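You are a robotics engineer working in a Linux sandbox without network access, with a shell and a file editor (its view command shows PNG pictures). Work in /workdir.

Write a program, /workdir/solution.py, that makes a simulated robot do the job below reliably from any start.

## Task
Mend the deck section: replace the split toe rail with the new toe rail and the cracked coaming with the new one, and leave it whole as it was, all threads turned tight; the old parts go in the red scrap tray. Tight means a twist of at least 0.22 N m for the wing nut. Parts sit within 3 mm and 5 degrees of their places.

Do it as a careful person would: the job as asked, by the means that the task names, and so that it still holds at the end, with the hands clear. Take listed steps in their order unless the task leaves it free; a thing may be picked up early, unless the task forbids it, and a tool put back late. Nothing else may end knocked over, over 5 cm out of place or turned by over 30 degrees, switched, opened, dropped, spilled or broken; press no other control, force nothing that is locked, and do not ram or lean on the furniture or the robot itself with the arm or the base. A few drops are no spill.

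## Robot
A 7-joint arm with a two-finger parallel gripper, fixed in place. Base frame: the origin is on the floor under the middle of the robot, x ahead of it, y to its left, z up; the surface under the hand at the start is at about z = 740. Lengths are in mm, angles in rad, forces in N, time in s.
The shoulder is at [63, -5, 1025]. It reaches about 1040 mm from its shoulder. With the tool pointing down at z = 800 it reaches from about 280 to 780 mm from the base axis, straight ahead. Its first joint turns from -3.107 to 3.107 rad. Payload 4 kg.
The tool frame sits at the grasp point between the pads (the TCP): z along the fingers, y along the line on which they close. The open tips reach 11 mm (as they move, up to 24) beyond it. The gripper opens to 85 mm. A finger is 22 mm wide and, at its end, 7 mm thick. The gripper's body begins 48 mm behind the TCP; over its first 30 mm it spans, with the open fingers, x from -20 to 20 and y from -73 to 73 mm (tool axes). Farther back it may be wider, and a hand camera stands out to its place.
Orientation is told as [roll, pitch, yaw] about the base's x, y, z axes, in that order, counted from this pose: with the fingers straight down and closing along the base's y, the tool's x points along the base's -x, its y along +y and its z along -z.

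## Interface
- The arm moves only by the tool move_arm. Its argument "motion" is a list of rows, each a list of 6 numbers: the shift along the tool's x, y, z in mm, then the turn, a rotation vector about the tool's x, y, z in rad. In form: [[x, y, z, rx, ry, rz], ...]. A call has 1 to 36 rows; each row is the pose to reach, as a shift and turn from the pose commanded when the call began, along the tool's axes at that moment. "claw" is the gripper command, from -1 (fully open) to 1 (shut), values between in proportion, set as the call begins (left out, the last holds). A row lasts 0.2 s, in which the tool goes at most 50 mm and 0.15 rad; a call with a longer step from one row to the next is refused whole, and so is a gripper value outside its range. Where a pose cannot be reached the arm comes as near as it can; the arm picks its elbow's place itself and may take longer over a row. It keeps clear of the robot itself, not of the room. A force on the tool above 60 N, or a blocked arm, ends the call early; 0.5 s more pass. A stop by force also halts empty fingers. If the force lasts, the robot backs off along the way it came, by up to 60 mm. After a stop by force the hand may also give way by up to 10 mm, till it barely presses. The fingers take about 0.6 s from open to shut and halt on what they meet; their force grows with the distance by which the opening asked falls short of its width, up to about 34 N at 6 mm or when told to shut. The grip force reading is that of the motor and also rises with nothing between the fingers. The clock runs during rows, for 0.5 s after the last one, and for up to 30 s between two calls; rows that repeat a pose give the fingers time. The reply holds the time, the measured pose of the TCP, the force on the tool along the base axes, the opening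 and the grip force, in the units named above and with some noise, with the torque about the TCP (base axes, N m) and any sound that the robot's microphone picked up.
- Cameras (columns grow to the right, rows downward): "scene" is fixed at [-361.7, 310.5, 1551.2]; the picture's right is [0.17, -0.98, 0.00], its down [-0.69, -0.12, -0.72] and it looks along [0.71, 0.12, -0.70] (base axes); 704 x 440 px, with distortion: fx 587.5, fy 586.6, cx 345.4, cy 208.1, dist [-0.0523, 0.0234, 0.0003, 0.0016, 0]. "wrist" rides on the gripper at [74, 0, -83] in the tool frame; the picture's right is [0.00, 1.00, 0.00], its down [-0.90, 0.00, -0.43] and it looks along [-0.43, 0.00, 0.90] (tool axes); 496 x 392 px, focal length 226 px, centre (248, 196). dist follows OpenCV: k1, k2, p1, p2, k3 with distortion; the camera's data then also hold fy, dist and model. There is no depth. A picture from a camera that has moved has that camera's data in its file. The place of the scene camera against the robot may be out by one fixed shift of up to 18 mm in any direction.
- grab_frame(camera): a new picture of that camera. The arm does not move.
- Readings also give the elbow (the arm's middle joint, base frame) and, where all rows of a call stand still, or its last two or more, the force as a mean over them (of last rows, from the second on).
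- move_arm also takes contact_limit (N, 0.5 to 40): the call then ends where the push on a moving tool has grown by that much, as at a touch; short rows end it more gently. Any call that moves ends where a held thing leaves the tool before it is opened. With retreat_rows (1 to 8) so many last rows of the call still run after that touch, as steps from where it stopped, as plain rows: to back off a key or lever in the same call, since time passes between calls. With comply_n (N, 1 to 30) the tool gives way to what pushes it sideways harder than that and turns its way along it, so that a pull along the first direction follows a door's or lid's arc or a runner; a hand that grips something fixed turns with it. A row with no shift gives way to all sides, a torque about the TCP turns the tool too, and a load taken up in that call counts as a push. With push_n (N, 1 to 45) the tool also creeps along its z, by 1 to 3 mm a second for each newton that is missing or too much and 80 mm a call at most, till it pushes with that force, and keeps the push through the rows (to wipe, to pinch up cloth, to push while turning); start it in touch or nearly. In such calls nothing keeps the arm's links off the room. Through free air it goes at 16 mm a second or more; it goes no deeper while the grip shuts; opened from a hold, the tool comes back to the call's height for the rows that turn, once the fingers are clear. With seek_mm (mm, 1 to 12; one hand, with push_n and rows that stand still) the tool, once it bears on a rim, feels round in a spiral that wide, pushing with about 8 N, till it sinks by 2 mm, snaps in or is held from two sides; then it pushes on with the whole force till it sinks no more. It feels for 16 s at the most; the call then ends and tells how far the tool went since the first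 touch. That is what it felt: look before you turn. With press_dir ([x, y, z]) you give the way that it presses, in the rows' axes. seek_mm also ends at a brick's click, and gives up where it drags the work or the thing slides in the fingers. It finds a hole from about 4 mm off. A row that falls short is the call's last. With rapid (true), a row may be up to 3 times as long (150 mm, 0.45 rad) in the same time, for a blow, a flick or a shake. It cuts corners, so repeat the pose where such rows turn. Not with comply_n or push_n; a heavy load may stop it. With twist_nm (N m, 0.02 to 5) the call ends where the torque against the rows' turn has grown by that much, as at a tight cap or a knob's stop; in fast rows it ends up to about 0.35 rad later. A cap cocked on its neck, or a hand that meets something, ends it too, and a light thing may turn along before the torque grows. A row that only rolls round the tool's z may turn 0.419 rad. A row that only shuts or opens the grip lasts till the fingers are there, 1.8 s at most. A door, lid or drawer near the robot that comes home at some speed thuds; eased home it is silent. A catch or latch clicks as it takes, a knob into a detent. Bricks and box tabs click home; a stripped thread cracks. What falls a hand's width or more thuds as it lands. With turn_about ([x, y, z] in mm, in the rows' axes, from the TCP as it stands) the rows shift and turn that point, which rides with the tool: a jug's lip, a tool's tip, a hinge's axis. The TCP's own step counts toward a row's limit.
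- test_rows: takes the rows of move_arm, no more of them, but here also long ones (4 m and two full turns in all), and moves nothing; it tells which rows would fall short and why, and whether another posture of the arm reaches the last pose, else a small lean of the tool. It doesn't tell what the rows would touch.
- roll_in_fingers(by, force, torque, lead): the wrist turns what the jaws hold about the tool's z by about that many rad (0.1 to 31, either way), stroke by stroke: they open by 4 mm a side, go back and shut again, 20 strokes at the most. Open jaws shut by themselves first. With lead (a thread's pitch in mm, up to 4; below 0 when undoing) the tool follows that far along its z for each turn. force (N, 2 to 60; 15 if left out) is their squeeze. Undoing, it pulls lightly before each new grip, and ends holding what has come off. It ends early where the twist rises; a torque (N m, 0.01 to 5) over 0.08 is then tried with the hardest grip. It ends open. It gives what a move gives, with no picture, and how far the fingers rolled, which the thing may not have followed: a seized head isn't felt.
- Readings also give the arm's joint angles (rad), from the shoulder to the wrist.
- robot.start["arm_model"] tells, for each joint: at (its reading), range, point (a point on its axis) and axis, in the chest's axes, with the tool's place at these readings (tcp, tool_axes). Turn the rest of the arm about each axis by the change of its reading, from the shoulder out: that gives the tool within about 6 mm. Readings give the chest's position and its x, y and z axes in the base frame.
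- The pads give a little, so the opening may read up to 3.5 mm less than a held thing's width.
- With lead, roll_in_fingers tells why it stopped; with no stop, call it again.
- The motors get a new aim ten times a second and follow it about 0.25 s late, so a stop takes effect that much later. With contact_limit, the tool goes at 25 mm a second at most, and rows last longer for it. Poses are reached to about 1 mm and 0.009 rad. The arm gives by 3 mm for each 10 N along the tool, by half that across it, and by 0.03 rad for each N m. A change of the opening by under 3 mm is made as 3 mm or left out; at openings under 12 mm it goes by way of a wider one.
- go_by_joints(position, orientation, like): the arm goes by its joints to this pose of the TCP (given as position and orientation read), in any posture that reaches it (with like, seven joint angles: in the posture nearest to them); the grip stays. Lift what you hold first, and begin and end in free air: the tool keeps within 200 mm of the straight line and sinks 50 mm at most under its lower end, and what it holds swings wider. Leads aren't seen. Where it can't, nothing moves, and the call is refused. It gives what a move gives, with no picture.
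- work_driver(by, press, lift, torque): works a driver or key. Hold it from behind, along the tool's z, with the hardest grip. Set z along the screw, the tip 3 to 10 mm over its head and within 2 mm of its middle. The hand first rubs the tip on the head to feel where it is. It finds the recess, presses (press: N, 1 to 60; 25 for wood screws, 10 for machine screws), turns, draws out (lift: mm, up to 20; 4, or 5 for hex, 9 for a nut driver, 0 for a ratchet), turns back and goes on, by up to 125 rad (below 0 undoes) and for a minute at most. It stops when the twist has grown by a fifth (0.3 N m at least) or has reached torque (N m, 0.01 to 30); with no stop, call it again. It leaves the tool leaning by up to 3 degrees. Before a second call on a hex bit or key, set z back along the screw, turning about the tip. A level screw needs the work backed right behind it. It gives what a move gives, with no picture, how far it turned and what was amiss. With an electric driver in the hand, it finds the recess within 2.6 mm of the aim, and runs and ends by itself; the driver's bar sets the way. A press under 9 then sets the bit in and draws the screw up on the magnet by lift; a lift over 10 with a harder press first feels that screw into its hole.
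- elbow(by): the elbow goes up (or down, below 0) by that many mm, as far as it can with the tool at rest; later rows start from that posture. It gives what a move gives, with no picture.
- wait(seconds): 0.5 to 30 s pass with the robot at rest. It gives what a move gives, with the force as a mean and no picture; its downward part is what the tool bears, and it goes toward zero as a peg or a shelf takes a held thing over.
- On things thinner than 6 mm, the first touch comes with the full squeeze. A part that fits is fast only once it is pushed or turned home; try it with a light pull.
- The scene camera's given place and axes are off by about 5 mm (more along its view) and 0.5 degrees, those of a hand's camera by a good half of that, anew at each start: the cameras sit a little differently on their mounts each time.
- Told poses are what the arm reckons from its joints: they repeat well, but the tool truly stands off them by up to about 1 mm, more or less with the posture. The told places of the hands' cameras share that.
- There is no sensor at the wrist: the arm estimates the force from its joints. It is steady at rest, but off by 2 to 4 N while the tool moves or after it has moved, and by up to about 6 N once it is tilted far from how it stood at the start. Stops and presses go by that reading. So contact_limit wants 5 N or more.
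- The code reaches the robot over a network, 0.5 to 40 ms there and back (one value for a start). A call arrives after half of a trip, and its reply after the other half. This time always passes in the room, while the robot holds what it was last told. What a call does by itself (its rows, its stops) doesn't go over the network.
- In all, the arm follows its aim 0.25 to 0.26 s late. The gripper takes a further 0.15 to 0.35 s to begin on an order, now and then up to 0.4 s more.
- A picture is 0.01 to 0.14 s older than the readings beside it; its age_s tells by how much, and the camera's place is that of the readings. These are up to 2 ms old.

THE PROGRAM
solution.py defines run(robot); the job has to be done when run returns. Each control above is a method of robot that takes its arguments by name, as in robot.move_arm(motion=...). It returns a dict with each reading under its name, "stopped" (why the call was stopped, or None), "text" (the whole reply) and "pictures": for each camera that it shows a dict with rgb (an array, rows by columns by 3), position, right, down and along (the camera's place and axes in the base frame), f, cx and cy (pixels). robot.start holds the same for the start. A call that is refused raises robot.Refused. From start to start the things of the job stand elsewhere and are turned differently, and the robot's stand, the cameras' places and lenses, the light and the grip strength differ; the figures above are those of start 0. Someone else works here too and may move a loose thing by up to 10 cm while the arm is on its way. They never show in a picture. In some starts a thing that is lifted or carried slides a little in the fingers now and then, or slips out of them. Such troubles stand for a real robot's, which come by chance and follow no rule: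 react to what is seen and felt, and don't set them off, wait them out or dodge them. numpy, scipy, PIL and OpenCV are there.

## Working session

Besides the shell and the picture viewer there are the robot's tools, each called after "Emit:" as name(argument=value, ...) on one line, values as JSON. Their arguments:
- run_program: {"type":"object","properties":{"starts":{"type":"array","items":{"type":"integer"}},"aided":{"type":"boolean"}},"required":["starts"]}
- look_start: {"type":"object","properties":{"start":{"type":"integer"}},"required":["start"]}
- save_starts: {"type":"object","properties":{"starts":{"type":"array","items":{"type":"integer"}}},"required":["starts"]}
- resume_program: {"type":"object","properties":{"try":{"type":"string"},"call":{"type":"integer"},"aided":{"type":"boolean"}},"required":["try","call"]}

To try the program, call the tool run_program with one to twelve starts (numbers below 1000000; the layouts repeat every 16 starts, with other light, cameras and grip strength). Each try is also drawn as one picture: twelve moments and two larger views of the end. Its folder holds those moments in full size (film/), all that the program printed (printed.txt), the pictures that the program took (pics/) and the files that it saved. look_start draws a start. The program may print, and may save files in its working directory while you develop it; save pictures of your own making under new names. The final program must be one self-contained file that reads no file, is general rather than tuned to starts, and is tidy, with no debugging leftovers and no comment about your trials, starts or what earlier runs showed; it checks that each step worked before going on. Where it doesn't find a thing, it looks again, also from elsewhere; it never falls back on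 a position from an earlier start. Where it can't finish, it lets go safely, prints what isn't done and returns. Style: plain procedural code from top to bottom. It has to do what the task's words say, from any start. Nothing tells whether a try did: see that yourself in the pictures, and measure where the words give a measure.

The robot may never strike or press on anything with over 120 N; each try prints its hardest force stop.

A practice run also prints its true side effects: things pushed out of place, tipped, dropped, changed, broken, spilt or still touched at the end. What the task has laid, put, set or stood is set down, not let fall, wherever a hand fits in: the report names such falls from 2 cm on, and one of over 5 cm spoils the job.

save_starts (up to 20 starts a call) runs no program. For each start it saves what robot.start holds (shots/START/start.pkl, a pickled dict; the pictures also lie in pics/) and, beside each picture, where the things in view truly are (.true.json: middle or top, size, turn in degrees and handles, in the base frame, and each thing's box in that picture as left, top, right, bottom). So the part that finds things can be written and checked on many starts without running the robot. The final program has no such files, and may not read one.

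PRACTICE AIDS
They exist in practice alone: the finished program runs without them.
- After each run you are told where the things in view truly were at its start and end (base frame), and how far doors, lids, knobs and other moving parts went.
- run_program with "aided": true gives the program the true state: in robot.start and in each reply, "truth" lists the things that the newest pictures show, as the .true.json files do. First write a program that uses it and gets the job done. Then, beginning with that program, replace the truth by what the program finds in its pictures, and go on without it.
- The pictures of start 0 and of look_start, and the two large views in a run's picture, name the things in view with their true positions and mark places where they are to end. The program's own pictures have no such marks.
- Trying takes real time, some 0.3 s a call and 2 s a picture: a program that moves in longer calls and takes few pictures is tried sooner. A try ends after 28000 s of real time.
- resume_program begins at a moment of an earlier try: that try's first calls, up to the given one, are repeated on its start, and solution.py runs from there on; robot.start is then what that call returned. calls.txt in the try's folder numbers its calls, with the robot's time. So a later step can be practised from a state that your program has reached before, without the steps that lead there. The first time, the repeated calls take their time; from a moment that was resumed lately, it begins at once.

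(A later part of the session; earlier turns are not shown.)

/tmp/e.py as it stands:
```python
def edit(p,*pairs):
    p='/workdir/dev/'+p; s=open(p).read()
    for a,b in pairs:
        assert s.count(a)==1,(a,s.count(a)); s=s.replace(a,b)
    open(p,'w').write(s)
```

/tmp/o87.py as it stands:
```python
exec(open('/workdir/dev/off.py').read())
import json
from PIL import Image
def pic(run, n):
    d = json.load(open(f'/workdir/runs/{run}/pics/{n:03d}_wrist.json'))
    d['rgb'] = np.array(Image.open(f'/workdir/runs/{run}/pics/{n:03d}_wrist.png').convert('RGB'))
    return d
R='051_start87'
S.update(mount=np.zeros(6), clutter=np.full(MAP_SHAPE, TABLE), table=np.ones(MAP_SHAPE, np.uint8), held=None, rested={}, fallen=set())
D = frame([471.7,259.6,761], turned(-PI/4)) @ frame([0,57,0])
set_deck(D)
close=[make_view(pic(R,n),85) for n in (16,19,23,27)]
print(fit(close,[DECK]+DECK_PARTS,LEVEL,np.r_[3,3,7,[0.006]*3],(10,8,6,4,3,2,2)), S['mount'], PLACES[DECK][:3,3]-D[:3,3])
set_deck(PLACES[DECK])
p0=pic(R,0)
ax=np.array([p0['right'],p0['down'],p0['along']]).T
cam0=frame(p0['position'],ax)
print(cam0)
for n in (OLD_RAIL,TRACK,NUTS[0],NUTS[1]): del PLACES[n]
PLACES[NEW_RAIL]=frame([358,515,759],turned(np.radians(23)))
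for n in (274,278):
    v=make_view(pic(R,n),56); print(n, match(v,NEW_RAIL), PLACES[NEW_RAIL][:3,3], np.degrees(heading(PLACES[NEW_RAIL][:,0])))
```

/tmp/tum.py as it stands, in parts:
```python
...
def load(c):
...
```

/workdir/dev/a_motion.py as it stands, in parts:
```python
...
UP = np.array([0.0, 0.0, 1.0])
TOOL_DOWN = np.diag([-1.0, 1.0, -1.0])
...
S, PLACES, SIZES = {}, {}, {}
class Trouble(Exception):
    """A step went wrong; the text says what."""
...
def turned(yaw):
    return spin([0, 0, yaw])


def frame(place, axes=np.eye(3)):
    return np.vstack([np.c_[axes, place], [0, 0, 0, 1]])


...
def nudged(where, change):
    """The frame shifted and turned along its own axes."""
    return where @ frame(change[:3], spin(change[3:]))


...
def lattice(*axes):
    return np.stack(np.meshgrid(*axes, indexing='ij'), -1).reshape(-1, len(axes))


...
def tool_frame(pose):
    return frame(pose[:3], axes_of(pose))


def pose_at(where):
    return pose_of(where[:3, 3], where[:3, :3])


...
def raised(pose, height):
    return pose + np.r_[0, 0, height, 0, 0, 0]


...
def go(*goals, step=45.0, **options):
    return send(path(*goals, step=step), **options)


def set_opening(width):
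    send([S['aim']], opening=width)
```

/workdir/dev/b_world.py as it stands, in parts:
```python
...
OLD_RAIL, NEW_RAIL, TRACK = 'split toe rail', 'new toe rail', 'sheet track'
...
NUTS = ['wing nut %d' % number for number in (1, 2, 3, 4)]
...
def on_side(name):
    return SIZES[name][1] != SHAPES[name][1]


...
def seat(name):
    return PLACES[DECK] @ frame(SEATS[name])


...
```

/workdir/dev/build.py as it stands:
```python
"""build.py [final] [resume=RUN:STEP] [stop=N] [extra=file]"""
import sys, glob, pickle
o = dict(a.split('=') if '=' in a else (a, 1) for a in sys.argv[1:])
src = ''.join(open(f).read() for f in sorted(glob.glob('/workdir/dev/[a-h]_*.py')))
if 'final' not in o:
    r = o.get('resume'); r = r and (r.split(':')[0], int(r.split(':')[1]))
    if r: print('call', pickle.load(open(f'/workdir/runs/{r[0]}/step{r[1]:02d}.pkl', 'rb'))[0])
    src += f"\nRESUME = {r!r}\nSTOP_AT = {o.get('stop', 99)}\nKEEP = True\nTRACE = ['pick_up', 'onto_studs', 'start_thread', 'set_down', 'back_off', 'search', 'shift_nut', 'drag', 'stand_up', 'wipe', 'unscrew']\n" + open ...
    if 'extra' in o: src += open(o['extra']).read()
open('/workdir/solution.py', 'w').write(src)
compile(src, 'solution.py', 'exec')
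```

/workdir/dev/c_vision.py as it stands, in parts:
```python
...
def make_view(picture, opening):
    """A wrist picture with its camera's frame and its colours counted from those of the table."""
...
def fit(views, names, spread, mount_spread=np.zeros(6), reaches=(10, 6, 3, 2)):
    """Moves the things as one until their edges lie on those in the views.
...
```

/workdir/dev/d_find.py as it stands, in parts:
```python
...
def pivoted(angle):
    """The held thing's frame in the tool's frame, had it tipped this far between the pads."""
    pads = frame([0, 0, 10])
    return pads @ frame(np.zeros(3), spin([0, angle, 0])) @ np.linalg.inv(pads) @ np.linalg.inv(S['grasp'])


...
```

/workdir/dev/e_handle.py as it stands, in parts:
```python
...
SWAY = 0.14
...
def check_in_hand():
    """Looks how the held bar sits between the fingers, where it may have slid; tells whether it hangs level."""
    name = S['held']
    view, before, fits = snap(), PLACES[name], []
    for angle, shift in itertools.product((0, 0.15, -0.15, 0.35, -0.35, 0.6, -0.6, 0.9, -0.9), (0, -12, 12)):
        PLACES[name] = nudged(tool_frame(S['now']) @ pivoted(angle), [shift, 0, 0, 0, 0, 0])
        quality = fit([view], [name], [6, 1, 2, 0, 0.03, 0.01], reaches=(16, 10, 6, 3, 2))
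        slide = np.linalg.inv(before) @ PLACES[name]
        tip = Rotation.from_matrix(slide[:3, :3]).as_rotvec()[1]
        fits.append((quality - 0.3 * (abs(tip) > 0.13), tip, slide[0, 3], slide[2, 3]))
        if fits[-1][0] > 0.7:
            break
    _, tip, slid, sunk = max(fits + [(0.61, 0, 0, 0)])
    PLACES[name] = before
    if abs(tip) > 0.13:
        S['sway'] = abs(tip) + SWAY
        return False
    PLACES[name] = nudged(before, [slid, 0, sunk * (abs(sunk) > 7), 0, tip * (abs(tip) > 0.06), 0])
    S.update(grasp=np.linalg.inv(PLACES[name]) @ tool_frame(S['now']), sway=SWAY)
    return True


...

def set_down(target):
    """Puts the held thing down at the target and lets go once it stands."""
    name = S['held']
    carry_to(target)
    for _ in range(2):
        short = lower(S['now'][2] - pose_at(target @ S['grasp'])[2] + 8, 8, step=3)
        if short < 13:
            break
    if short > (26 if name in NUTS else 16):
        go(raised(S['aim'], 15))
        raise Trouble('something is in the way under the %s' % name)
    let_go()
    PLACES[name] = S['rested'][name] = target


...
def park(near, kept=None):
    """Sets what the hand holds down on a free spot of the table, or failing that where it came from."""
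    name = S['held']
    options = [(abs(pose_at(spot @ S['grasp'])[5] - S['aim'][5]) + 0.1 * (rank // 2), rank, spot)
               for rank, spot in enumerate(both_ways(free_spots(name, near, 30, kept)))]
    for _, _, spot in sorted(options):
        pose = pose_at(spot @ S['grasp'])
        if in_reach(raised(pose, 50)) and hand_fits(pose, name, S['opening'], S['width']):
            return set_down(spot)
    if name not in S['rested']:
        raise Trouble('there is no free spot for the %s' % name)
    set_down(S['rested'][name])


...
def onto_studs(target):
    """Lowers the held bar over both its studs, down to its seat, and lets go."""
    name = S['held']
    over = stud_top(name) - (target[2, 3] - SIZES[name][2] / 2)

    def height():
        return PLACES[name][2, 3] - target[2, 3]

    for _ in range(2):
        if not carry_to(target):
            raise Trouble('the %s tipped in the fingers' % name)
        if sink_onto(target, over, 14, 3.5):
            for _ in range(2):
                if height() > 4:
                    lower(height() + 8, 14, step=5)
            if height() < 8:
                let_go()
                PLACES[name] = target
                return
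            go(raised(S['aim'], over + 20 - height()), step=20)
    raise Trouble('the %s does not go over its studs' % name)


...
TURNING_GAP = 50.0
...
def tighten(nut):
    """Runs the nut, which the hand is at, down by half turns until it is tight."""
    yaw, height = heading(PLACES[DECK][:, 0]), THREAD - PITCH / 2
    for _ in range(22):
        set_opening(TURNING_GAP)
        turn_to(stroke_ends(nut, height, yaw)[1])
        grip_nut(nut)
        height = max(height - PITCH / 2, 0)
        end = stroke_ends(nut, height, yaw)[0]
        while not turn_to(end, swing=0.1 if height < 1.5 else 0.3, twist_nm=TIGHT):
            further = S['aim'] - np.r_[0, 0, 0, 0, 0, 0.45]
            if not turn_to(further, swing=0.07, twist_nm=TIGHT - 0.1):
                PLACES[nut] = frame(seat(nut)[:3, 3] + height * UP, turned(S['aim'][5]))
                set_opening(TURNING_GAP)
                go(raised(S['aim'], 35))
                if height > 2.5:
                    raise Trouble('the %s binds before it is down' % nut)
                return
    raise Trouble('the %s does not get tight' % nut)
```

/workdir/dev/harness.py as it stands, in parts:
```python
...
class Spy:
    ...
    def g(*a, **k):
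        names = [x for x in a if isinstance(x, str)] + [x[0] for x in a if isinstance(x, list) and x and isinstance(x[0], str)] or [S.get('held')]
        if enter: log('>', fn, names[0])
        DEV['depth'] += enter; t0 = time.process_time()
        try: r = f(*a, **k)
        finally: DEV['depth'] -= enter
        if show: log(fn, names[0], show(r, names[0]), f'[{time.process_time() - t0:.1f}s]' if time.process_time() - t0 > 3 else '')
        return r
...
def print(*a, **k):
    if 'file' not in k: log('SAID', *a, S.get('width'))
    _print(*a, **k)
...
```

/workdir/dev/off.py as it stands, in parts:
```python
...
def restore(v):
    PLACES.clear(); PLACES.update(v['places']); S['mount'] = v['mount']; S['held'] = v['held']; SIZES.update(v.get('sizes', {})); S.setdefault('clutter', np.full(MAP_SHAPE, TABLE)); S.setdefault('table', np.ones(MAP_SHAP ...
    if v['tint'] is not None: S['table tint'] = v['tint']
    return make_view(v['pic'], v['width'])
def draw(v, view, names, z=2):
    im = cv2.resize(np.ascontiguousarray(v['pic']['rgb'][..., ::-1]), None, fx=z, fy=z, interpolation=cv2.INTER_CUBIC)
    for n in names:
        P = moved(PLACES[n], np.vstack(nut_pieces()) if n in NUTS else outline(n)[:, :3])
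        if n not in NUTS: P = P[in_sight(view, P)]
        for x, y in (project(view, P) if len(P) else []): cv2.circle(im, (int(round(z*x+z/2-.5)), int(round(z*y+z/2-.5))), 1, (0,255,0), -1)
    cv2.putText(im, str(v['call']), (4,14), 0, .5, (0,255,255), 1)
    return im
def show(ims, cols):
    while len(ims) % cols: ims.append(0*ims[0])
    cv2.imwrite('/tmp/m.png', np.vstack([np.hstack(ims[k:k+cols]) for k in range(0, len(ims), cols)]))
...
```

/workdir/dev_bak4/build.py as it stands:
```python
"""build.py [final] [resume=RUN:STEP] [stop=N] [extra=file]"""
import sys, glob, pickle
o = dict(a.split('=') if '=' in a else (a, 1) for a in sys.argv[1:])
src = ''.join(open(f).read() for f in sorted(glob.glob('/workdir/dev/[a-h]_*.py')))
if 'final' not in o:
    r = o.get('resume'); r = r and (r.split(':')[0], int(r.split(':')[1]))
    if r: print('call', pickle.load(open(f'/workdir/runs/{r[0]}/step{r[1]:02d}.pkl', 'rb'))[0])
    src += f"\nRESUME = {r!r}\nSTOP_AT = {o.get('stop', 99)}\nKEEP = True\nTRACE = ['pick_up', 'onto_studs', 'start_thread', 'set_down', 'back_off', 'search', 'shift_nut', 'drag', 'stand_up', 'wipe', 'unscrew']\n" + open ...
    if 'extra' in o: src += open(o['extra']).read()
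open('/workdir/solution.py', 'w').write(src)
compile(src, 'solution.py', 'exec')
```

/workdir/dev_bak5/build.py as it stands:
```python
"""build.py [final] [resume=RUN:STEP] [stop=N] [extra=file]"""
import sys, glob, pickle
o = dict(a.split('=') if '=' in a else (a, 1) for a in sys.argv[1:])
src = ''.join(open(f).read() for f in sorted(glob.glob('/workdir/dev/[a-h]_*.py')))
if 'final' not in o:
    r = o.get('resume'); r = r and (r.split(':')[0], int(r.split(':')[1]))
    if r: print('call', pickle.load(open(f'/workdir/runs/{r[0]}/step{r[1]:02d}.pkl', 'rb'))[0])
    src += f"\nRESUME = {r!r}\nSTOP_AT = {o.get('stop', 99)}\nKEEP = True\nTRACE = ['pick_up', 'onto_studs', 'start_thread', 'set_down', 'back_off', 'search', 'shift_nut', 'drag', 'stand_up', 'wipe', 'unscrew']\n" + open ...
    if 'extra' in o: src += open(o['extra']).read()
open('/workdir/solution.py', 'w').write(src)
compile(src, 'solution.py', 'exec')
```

```bash
cd /workdir; cat > /tmp/ih2.py <<'E'
exec(open('/workdir/dev/off.py').read())
V=pickle.load(open('/tmp/inhand.pkl','rb'))
eye=frame([75,0,-85],np.array([[0,1,0],[-.9026,0,-.4305],[-.4305,0,.9026]]).T)
res={}
priors={'z2':[6,1,2,0,0.03,0.01],'z5':[6,1,5,0,0.03,0.01],'z8':[6,1,8,0,0.03,0.01]}
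for v in V:
    n=v['held']
    t=[t for t in v['truth'] if t['name']==n and 'centre' in t][0]
    view=restore(v)
    if on_side(n) or abs(PLACES[n][2,2])<0.98: continue
    before=PLACES[n].copy()
    tr=before[:3,:3].T@(np.array(t['centre'])-before[:3,3])
    row=[tr[0],tr[2],t['tilt']]
    for k,p in priors.items():
      for extra in (0,-12):
        PLACES[n]=nudged(before,[0,0,0,0,0,0]) if not extra else nudged(before,[0,0,-extra,0,0,0])
        q=fit([view],[n],p,reaches=(16,10,6,3,2))
        s=np.linalg.inv(before if not extra else nudged(before,[0,0,-extra,0,0,0]))@PLACES[n]
        row+=[q,s[0,3],s[2,3]+(0 if not extra else 12),Rotation.from_matrix(s[:3,:3]).as_rotvec()[1]]
    res.setdefault(n,[]).append(row+[v['run'],v['call']])
pickle.dump(res,open('/tmp/ih2.pkl','wb'))
E
time python /tmp/ih2.py; cat > /tmp/ih3.py <<'E'
import pickle, numpy as np
np.set_printoptions(precision=2, suppress=True, linewidth=200)
res=pickle.load(open('/tmp/ih2.pkl','rb'))
for n,rows in res.items():
    A=np.array([r[:-2] for r in rows],float); ok=A[:,2]<2
    print(n,len(A),ok.sum(),'true sink pct',np.percentile(A[:,1],[0,5,50,95,100]))
    for i,k in enumerate(['z2','z2 +12','z5','z5 +12','z8','z8 +12']):
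        q,x,z,tip=A[ok][:,3+4*i:7+4*i].T; g=q>0.61
        ex,ez=(x-A[ok,0])[g],(z-A[ok,1])[g]
        print(f'   {k:7s} good {g.mean():.2f} x {ex.mean():.1f}±{ex.std():.1f} max {np.abs(ex).max():.1f} | z {ez.mean():.1f}±{ez.std():.1f} [{ez.min():.1f},{ez.max():.1f}] | tip {tip[g].mean():.3f}±{tip[g].std():.3f} max {np.abs(tip[g]).max():.3f}')
E
python /tmp/ih3.py
```

```text
sheet track 93 93 true sink pct [-0.64 -0.45 -0.03  0.58  0.72]
   z2      good 0.99 x -0.2±1.0 max 2.0 | z -0.9±0.8 [-2.5,1.0] | tip 0.007±0.014 max 0.036
   z2 +12  good 0.85 x -0.1±1.5 max 7.7 | z 7.7±0.8 [6.0,9.9] | tip 0.038±0.058 max 0.094
   z5      good 0.98 x -0.2±1.0 max 2.3 | z -1.8±1.4 [-4.9,1.7] | tip 0.005±0.009 max 0.025
   z5 +12  good 0.95 x 0.1±1.4 max 8.7 | z 0.5±1.2 [-2.1,3.6] | tip 0.013±0.021 max 0.044
   z8      good 0.99 x -0.2±1.1 max 2.5 | z -2.1±1.5 [-5.3,1.9] | tip 0.004±0.009 max 0.022
   z8 +12  good 0.95 x -0.1±1.4 max 8.0 | z -1.0±1.5 [-4.4,2.5] | tip 0.007±0.012 max 0.029
split toe rail 72 72 true sink pct [-4.2 -1.2 -0.   0.5  0.6]
   z2      good 1.00 x -0.1±0.6 max 1.2 | z -0.4±0.5 [-1.4,1.4] | tip -0.003±0.009 max 0.020
   z2 +12  good 0.85 x 0.2±1.3 max 4.2 | z 6.9±0.8 [6.1,10.9] | tip -0.026±0.077 max 0.098
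   z5      good 1.00 x -0.1±0.6 max 1.3 | z -0.8±0.7 [-2.0,1.7] | tip -0.002±0.007 max 0.031
   z5 +12  good 0.85 x -0.1±1.3 max 4.1 | z 0.6±0.7 [-0.8,3.5] | tip -0.008±0.020 max 0.046
   z8      good 1.00 x -0.1±0.6 max 1.3 | z -0.8±0.8 [-2.1,1.9] | tip -0.002±0.008 max 0.033
   z8 +12  good 0.85 x -0.1±1.4 max 4.5 | z -0.3±0.8 [-1.6,2.6] | tip -0.004±0.012 max 0.040
new toe rail 46 45 true sink pct [-6.53 -2.01  0.03  0.59  0.83]
   z2      good 0.91 x 0.4±0.6 max 1.7 | z -0.9±0.6 [-2.1,0.6] | tip 0.005±0.006 max 0.016
   z2 +12  good 0.91 x -0.2±1.1 max 3.1 | z 6.9±0.7 [6.0,9.3] | tip 0.080±0.006 max 0.096
   z5      good 0.93 x 0.6±0.8 max 3.8 | z -1.5±0.7 [-2.9,-0.1] | tip -0.001±0.007 max 0.019
   z5 +12  good 0.89 x 0.6±0.8 max 3.4 | z 0.1±1.4 [-1.7,7.6] | tip 0.013±0.006 max 0.024
   z8      good 0.93 x 0.7±0.8 max 3.9 | z -1.7±0.7 [-3.1,-0.1] | tip -0.003±0.007 max 0.021
   z8 +12  good 0.93 x 0.9±1.0 max 3.8 | z -1.0±1.4 [-2.7,6.7] | tip 0.002±0.006 max 0.014
coaming cap 90 85 true sink pct [-6.44 -1.36  0.08  0.6   0.82]
   z2      good 0.89 x -0.0±0.6 max 1.5 | z 0.3±1.0 [-1.1,3.8] | tip 0.001±0.013 max 0.052
   z2 +12  good 0.87 x -0.1±0.6 max 1.7 | z 7.7±1.2 [6.3,12.4] | tip 0.032±0.065 max 0.117
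   z5      good 0.94 x -0.0±0.6 max 1.5 | z 0.7±1.8 [-1.6,9.1] | tip 0.000±0.008 max 0.017
   z5 +12  good 0.88 x -0.1±0.6 max 1.6 | z 2.6±2.2 [-0.1,10.6] | tip 0.009±0.022 max 0.046
   z8      good 0.92 x -0.0±0.6 max 1.5 | z 0.6±2.0 [-1.7,10.0] | tip 0.001±0.008 max 0.016
   z8 +12  good 0.88 x -0.1±0.6 max 1.6 | z 1.6±2.3 [-1.0,10.5] | tip 0.005±0.014 max 0.032
cracked coaming 64 64 true sink pct [-0.8  -0.59  0.1   0.5   0.9 ]
   z2      good 1.00 x -0.3±0.7 max 2.7 | z -0.3±0.4 [-1.1,0.5] | tip -0.010±0.012 max 0.025
   z2 +12  good 0.16 x 1.4±2.5 max 3.5 | z 7.7±0.7 [6.9,9.1] | tip -0.044±0.062 max 0.081
   z5      good 1.00 x -0.3±0.7 max 2.7 | z -0.5±0.6 [-1.8,0.8] | tip -0.009±0.011 max 0.026
   z5 +12  good 0.16 x 0.2±0.7 max 1.9 | z 2.3±1.4 [0.9,6.0] | tip -0.023±0.028 max 0.054
   z8      good 1.00 x -0.3±0.8 max 2.8 | z -0.5±0.7 [-1.9,0.8] | tip -0.009±0.011 max 0.026
   z8 +12  good 0.14 x -0.1±0.4 max 0.8 | z 1.0±1.1 [-0.5,3.6] | tip -0.015±0.021 max 0.040
new coaming 45 43 true sink pct [-20.9   -0.48   0.1    0.88   6.01]
   z2      good 0.98 x 1.0±0.9 max 3.2 | z -1.0±0.7 [-3.1,0.8] | tip 0.010±0.010 max 0.025
   z2 +12  good 0.33 x -0.7±1.1 max 2.3 | z 7.2±0.8 [5.6,9.0] | tip 0.037±0.060 max 0.084
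   z5      good 0.98 x 1.2±1.0 max 3.5 | z -1.7±1.1 [-4.1,0.8] | tip 0.005±0.007 max 0.020
   z5 +12  good 0.23 x 1.5±2.1 max 4.2 | z 0.7±2.5 [-1.6,6.3] | tip 0.015±0.016 max 0.032
   z8      good 0.98 x 1.3±1.1 max 3.8 | z -1.8±1.2 [-4.3,1.5] | tip 0.004±0.008 max 0.020
   z8 +12  good 0.21 x 1.5±2.3 max 4.7 | z -0.1±2.8 [-2.7,5.8] | tip 0.007±0.011 max 0.021
real	0m37.758s
user	0m37.484s
sys	0m0.468s
```

```bash
cd /workdir; python - <<'E'
exec(open('/tmp/e.py').read())
edit('e_handle.py',
('''    for angle, shift in itertools.product((0, 0.15, -0.15, 0.35, -0.35, 0.6, -0.6, 0.9, -0.9), (0, -12, 12)):
        PLACES[name] = nudged(tool_frame(S['now']) @ pivoted(angle), [shift, 0, 0, 0, 0, 0])
        quality = fit([view], [name], [6, 1, 2, 0, 0.03, 0.01], reaches=(16, 10, 6, 3, 2))
''','''    for angle, shift, rise in lattice((0, 0.15, -0.15, 0.35, -0.35, 0.6, -0.6, 0.9, -0.9), (0, -12, 12), (0, -12)):
        PLACES[name] = nudged(tool_frame(S['now']) @ pivoted(angle), [shift, 0, rise, 0, 0, 0])
        quality = fit([view], [name], [6, 1, 5, 0, 0.03, 0.01], reaches=(16, 10, 6, 3, 2))
'''),
("    _, tip, slid, sunk = max(fits + [(0.61, 0, 0, 0)])", "    _, tip, slid, risen = max(fits + [(0.61, 0, 0, 0)])"),
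("[slid, 0, sunk * (abs(sunk) > 7), 0,", "[slid, 0, risen * (risen < -6), 0,"),
("    if short > (26 if name in NUTS else 16):", "    if short > (26 if name in NUTS else 19):"),
("            if height() < 8:\n", "            if height() < min(SIZES[name][2], 20):\n"))
E
cat > /tmp/ih4.py <<'E'
exec(open('/workdir/dev/off.py').read())
V=pickle.load(open('/tmp/inhand.pkl','rb'))
eye=frame([75,0,-85],np.array([[0,1,0],[-.9026,0,-.4305],[-.4305,0,.9026]]).T)
rows=[]
for v in V:
    n=v['held']
    t=[t for t in v['truth'] if t['name']==n and 'centre' in t][0]
    view=restore(v)
    T=view['camera']@np.linalg.inv(eye); before=PLACES[n].copy()
    S.update(now=pose_at(T), grasp=np.linalg.inv(before)@T, sway=SWAY)
    snap=lambda: view
    t0=time.process_time()
    ok=check_in_hand()
    e=before[:3,:3].T@(PLACES[n][:3,3]-t['centre']); tr=before[:3,:3].T@(np.array(t['centre'])-before[:3,3])
    rows.append((n,ok,e[0],e[2],t['tilt']))
    if (ok and (abs(e[0])>3 or abs(e[2])>5 or t['tilt']>7)) or (not ok and t['tilt']<7): print(v['run'],v['call'],n,'side' if on_side(n) else '',ok,'err',e,'true',tr,'tilt',t['tilt'],f'{time.process_time()-t0:.1f}s')
print(len(rows), sum(not r[1] for r in rows))
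E
python /tmp/ih4.py
```

```text
041_start49 661 cracked coaming side True err [-0.74  0.79 -0.51] true [ 0.74 -0.79  0.51] tilt 90 0.1s
041_start49 664 cracked coaming side True err [-0.83  0.84 -0.39] true [ 0.83 -0.84  0.39] tilt 104 0.2s
041_start49 668 cracked coaming side True err [-1.19  0.83  0.44] true [ 1.19 -0.83 -0.44] tilt 104 0.1s
041_start49 698 new coaming  True err [ 3.46  0.29 -0.1 ] true [-1.35 -0.29  0.1 ] tilt 0 0.0s
041_start49 701 new coaming  True err [3.16 0.15 0.07] true [-2.85 -0.15 -0.07] tilt 29 0.0s
041_start56 641 cracked coaming side True err [ 1.18  0.21 -1.11] true [-1.18 -0.21  1.11] tilt 89 0.2s
041_start56 644 cracked coaming side True err [ 1.12  0.21 -1.33] true [-1.12 -0.21  1.33] tilt 105 0.2s
041_start56 648 cracked coaming side True err [ 1.8  -0.37 -1.32] true [-1.8   0.37  1.32] tilt 105 0.2s
041_start56 682 new coaming  True err [3.19 0.45 0.28] true [-2.89 -0.45 -0.28] tilt 29 0.0s
041_start58 690 new coaming  True err [3.45 0.63 0.01] true [-2.25 -0.63 -0.01] tilt 0 0.0s
041_start58 693 new coaming  True err [ 3.93  1.04 -0.17] true [-3.24 -1.04  0.17] tilt 29 0.0s
044_start56 726 new coaming side True err [-0.75 -0.19 -0.3 ] true [0.75 0.19 0.3 ] tilt 90 0.3s
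044_start56 730 new coaming side True err [-0.1  -0.55 -0.1 ] true [0.1  0.55 0.1 ] tilt 90 0.3s
044_start56 748 new coaming  True err [-0.64 -0.3  -5.06] true [-0.17  0.3   5.06] tilt 90 0.0s
044_start56 752 new coaming  True err [-1.55 -0.04 -6.01] true [-0.21  0.04  6.01] tilt 4 0.0s
045_start49 742 new coaming side True err [ 0.04 -0.46 -0.  ] true [-0.04  0.46  0.  ] tilt 90 0.4s
045_start49 746 new coaming side True err [-0.61  0.51  0.1 ] true [ 0.61 -0.51 -0.1 ] tilt 90 0.5s
045_start49 762 new coaming  True err [ 2.94  0.63 -0.24] true [ 0.47 -0.63  0.24] tilt 91 0.0s
045_start49 767 new coaming  True err [ 0.88  0.48 -0.92] true [-0.83 -0.48  0.92] tilt 180 0.0s
046_start58 738 new coaming side True err [ 0.8   0.43 -0.2 ] true [-0.8  -0.43  0.2 ] tilt 90 0.3s
046_start58 742 new coaming side True err [ 1.03  1.09 -0.3 ] true [-1.03 -1.09  0.3 ] tilt 90 0.3s
046_start58 761 new coaming  True err [ 1.87 -0.68 -3.05] true [-1.57  0.68  3.05] tilt 90 0.0s
048_start64 186 sheet track  False err [ 0.1  -1.56 -0.3 ] true [-0.1   1.56  0.3 ] tilt 0 0.5s
049_start79 219 split toe rail  True err [-0.94  0.05 -0.36] true [-0.39 -0.05  0.36] tilt 23 0.0s
049_start81 635 new coaming  True err [ 3.25 -0.19 -0.3 ] true [-1.45  0.19  0.3 ] tilt 0 0.0s
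050_start11 242 new toe rail  True err [ 0.2  -0.12  6.53] true [-0.2   0.12 -6.53] tilt 5 0.2s
050_start11 577 coaming cap  True err [ 0.48 -0.05  6.44] true [ 0.92  0.05 -6.44] tilt 0 0.0s
050_start67 270 sheet track  True err [ 1.4   0.6  -8.28] true [-0.66 -0.6  -0.4 ] tilt 0 0.1s
429 1
```

```bash
cd /workdir; python - <<'E'
exec(open('/tmp/e.py').read())
edit('e_handle.py',
("    PLACES[name] = nudged(before, [slid, 0, risen * (risen < -6), 0,", "    sagged = 4 - SIZES[name][2] < risen < -6\n    PLACES[name] = nudged(before, [slid, 0, risen * sagged, 0,"))
E
cat > /tmp/ih5.py <<'E'
exec(open('/workdir/dev/off.py').read())
V=pickle.load(open('/tmp/inhand.pkl','rb'))
eye=frame([75,0,-85],np.array([[0,1,0],[-.9026,0,-.4305],[-.4305,0,.9026]]).T)
ims=[]
_fit=fit
for v in V:
    if (v['run'],v['call']) not in (('048_start64',186),('050_start67',270),('050_start11',242)): continue
    n=v['held']; view=restore(v)
    T=view['camera']@np.linalg.inv(eye); before=PLACES[n].copy()
    S.update(now=pose_at(T), grasp=np.linalg.inv(before)@T, sway=SWAY)
    snap=lambda: view
    L=[]
    def fit(*a,**k):
        q=_fit(*a,**k); s=np.linalg.inv(before)@PLACES[n]; L.append((round(q,2),s[:3,3].round(1).tolist(),Rotation.from_matrix(s[:3,:3]).as_rotvec()[1].round(2).item())); return q
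    print(check_in_hand(), L[:2], sorted(L)[-3:])
    ims.append(draw(v,view,[n],1))
show(ims,3)
E
python /tmp/ih5.py
```

```text
False [(np.float64(0.64), [-1.4, -0.2, -2.9], 0.0), (np.float64(0.57), [-1.7, -0.2, -5.6], 0.02)] [(np.float64(0.72), [-2.7, 0.2, -17.7], 0.27), (np.float64(0.93), [-1.7, -0.3, -12.2], 0.15), (np.float64(1.0), [-1.1, -0.0, -9.7], 0.13)]
True [(0.0, [-0.0, 0.0, 0.0], -0.0), (0.0, [-0.0, 0.0, -12.0], -0.0)] [(0.0, [18.7, -2.6, 17.6], -0.58), (0.0, [21.6, -3.8, 19.9], -0.55), (0.0, [24.3, -3.5, 23.4], -0.55)]
True [(np.float64(0.57), [0.2, -0.3, -3.0], 0.0), (np.float64(0.64), [-0.0, -0.2, -5.4], -0.02)] [(np.float64(0.57), [0.2, -0.3, -3.0], 0.0), (np.float64(0.64), [-0.0, -0.2, -5.4], -0.02), (np.float64(0.79), [0.7, -0.3, -8.7], -0.09)]
```

View /tmp/m.png

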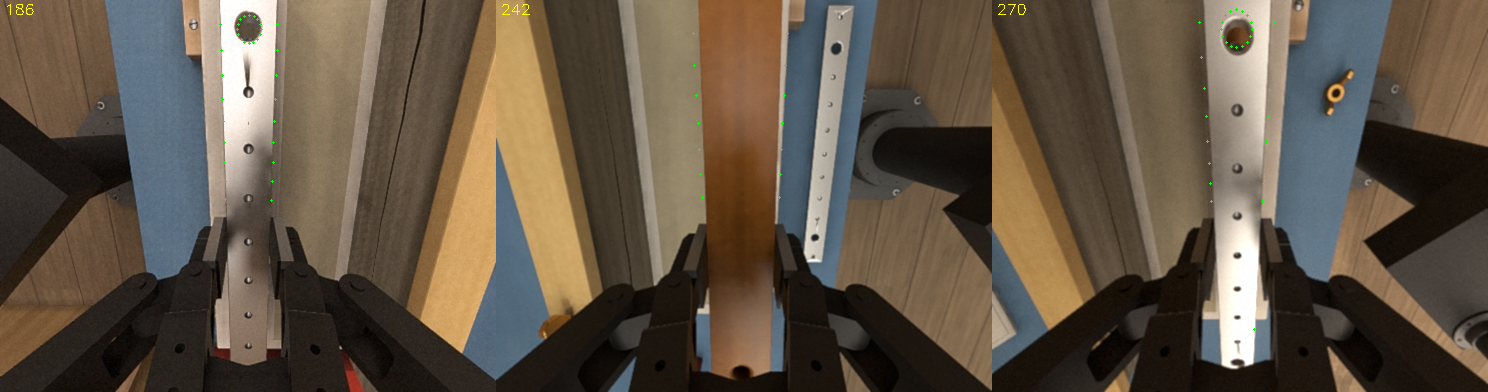

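```bash
cd /workdir; python - <<'E'
exec(open('/tmp/e.py').read())
edit('e_handle.py',
("    sagged = 4 - SIZES[name][2] < risen < -6\n    PLACES[name] = nudged(before, [slid, 0, risen * sagged, 0,", "    PLACES[name] = nudged(before, [slid, 0, risen * (risen < -6), 0,"),
("    for angle, shift, rise in lattice((0, 0.15, -0.15, 0.35, -0.35, 0.6, -0.6, 0.9, -0.9), (0, -12, 12), (0, -12)):",
 "    rises, leeway = ((0, -12), 5) if SIZES[name][2] > 20 else ((0,), 2)\n    for angle, shift, rise in lattice((0, 0.15, -0.15, 0.35, -0.35, 0.6, -0.6, 0.9, -0.9), (0, -12, 12), rises):"),
("[6, 1, 5, 0, 0.03, 0.01]", "[6, 1, leeway, 0, 0.03, 0.01]"))
E
python /tmp/ih4.py | grep -v side | grep -v "tilt \(29\|90\|91\|180\)"; cat >> /tmp/o87.py <<'E'
E
cat > /tmp/o87c.py <<'E'
exec(open('/tmp/o87.py').read())
eye=frame([75,0,-85],np.array([[0,1,0],[-.9026,0,-.4305],[-.4305,0,.9026]]).T)
S.update(held=NEW_RAIL, grasp=tool_frame(np.array([10,0,16,0,0,0.])))
for n in (284,288,297,307,314):
    v=make_view(pic(R,n),31.5); T=v['camera']@np.linalg.inv(eye); S['now']=pose_at(T); snap=lambda: v
    if n==284: S['grasp']=np.linalg.inv(frame([-10,0,16],TOOL_DOWN))
    PLACES[NEW_RAIL]=T@np.linalg.inv(S['grasp'])
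    print(n,check_in_hand(),np.linalg.inv(S['grasp'])[:3,3],S['grasp'][0,2].round(3))
E
python /tmp/o87c.py | tail -5; grep -n "def check_in_hand" -A26 dev/e_handle.py
```

```text
041_start49 698 new coaming  True err [ 3.46  0.29 -0.1 ] true [-1.35 -0.29  0.1 ] tilt 0 0.0s
041_start58 690 new coaming  True err [3.45 0.63 0.01] true [-2.25 -0.63 -0.01] tilt 0 0.0s
044_start56 752 new coaming  True err [-1.55 -0.04 -6.01] true [-0.21  0.04  6.01] tilt 4 0.0s
049_start76 269 sheet track  True err [3.47 0.07 0.3 ] true [-0.38 -0.07 -0.3 ] tilt 0 0.3s
049_start79 219 split toe rail  True err [-0.94  0.05 -0.36] true [-0.39 -0.05  0.36] tilt 23 0.0s
049_start81 635 new coaming  True err [ 3.25 -0.19 -0.3 ] true [-1.45  0.19  0.3 ] tilt 0 0.0s
050_start11 242 new toe rail  True err [ 0.2  -0.12  6.53] true [-0.2   0.12 -6.53] tilt 5 0.2s
050_start11 577 coaming cap  True err [ 0.44 -0.05  6.44] true [ 0.92  0.05 -6.44] tilt 0 0.0s
429 0
284 True [-10.89  -0.    16.  ] -0.0
288 True [-10.86  -0.    30.77] -0.0
297 True [-10.67   0.    30.77] -0.0
307 True [-11.39   0.    30.77] -0.0
314 True [-11.98   0.    37.41] -0.063
172:def check_in_hand():
173-    """Looks how the held bar sits between the fingers, where it may have slid; tells whether it hangs level."""
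174-    name = S['held']
175-    view, before, fits = snap(), PLACES[name], []
176-    rises, leeway = ((0, -12), 5) if SIZES[name][2] > 20 else ((0,), 2)
177-    for angle, shift, rise in lattice((0, 0.15, -0.15, 0.35, -0.35, 0.6, -0.6, 0.9, -0.9), (0, -12, 12), rises):
178-        PLACES[name] = nudged(tool_frame(S['now']) @ pivoted(angle), [shift, 0, rise, 0, 0, 0])
179-        quality = fit([view], [name], [6, 1, leeway, 0, 0.03, 0.01], reaches=(16, 10, 6, 3, 2))
180-        slide = np.linalg.inv(before) @ PLACES[name]
181-        tip = Rotation.from_matrix(slide[:3, :3]).as_rotvec()[1]
182-        fits.append((quality - 0.3 * (abs(tip) > 0.13), tip, slide[0, 3], slide[2, 3]))
183-        if fits[-1][0] > 0.7:
184-            break
185-    _, tip, slid, risen = max(fits + [(0.61, 0, 0, 0)])
186-    PLACES[name] = before
187-    if abs(tip) > 0.13:
188-        S['sway'] = abs(tip) + SWAY
189-        return False
190-    PLACES[name] = nudged(before, [slid, 0, risen * (risen < -6), 0, tip * (abs(tip) > 0.06), 0])
191-    S.update(grasp=np.linalg.inv(PLACES[name]) @ tool_frame(S['now']), sway=SWAY)
192-    return True
193-
194-
195-def carry_to(target):
196-    """Brings the held thing over the target, clear of all that stands there; tells whether it hangs level."""
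197-    name = S['held']
198-    height = lift_needed(name, target)
```

```bash
cd /workdir; python - <<'E'
exec(open('/tmp/e.py').read())
edit('e_handle.py',
('''def set_down(target):
    """Puts the held thing down at the target and lets go once it stands."""''','''def set_down(target, leeway=11):
    """Puts the held thing down at the target and lets go once it stands, which a bar may do so much too high."""'''),
("    if short > (26 if name in NUTS else 19):", "    if short - 8 > (18 if name in NUTS else leeway):"),
("            return set_down(spot)\n", "            return set_down(spot, 32)\n"),
("    set_down(S['rested'][name])\n", "    set_down(S['rested'][name], 32)\n"),
('''                PLACES[nut] = frame(seat(nut)[:3, 3] + height * UP, turned(S['aim'][5]))
                set_opening(TURNING_GAP)
                go(raised(S['aim'], 35))
                if height > 2.5:
                    raise Trouble('the %s binds before it is down' % nut)
''','''                PLACES[nut] = frame(seat(nut)[:3, 3] + height * UP, turned(S['aim'][5]))
                tight = height < 2.5 and 'torque' in S['stopped']
                set_opening(TURNING_GAP)
                go(raised(S['aim'], 35))
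                if not tight:
                    raise Trouble('the %s stops before it is down and tight' % nut)
'''))
E
grep -h "tighten wing" runs/049*/log.txt runs/050*/log.txt | awk '{print $10}' | sort | uniq -c; grep -h "^ *[0-9]* *[0-9]* *!" runs/049*/log.txt runs/050*/log.txt | sed 's/.*! //; s/row [0-9]*//; s/\[.*//' | cut -c1-70 | sort | uniq -c; python dev/build.py
```

```text
     34 127.5]
     34 79.5]
      7 move_arm stopped in : the held thing left the tool; the commanded pose
    136 move_arm stopped in : the torque grew by the amount asked; the command
```

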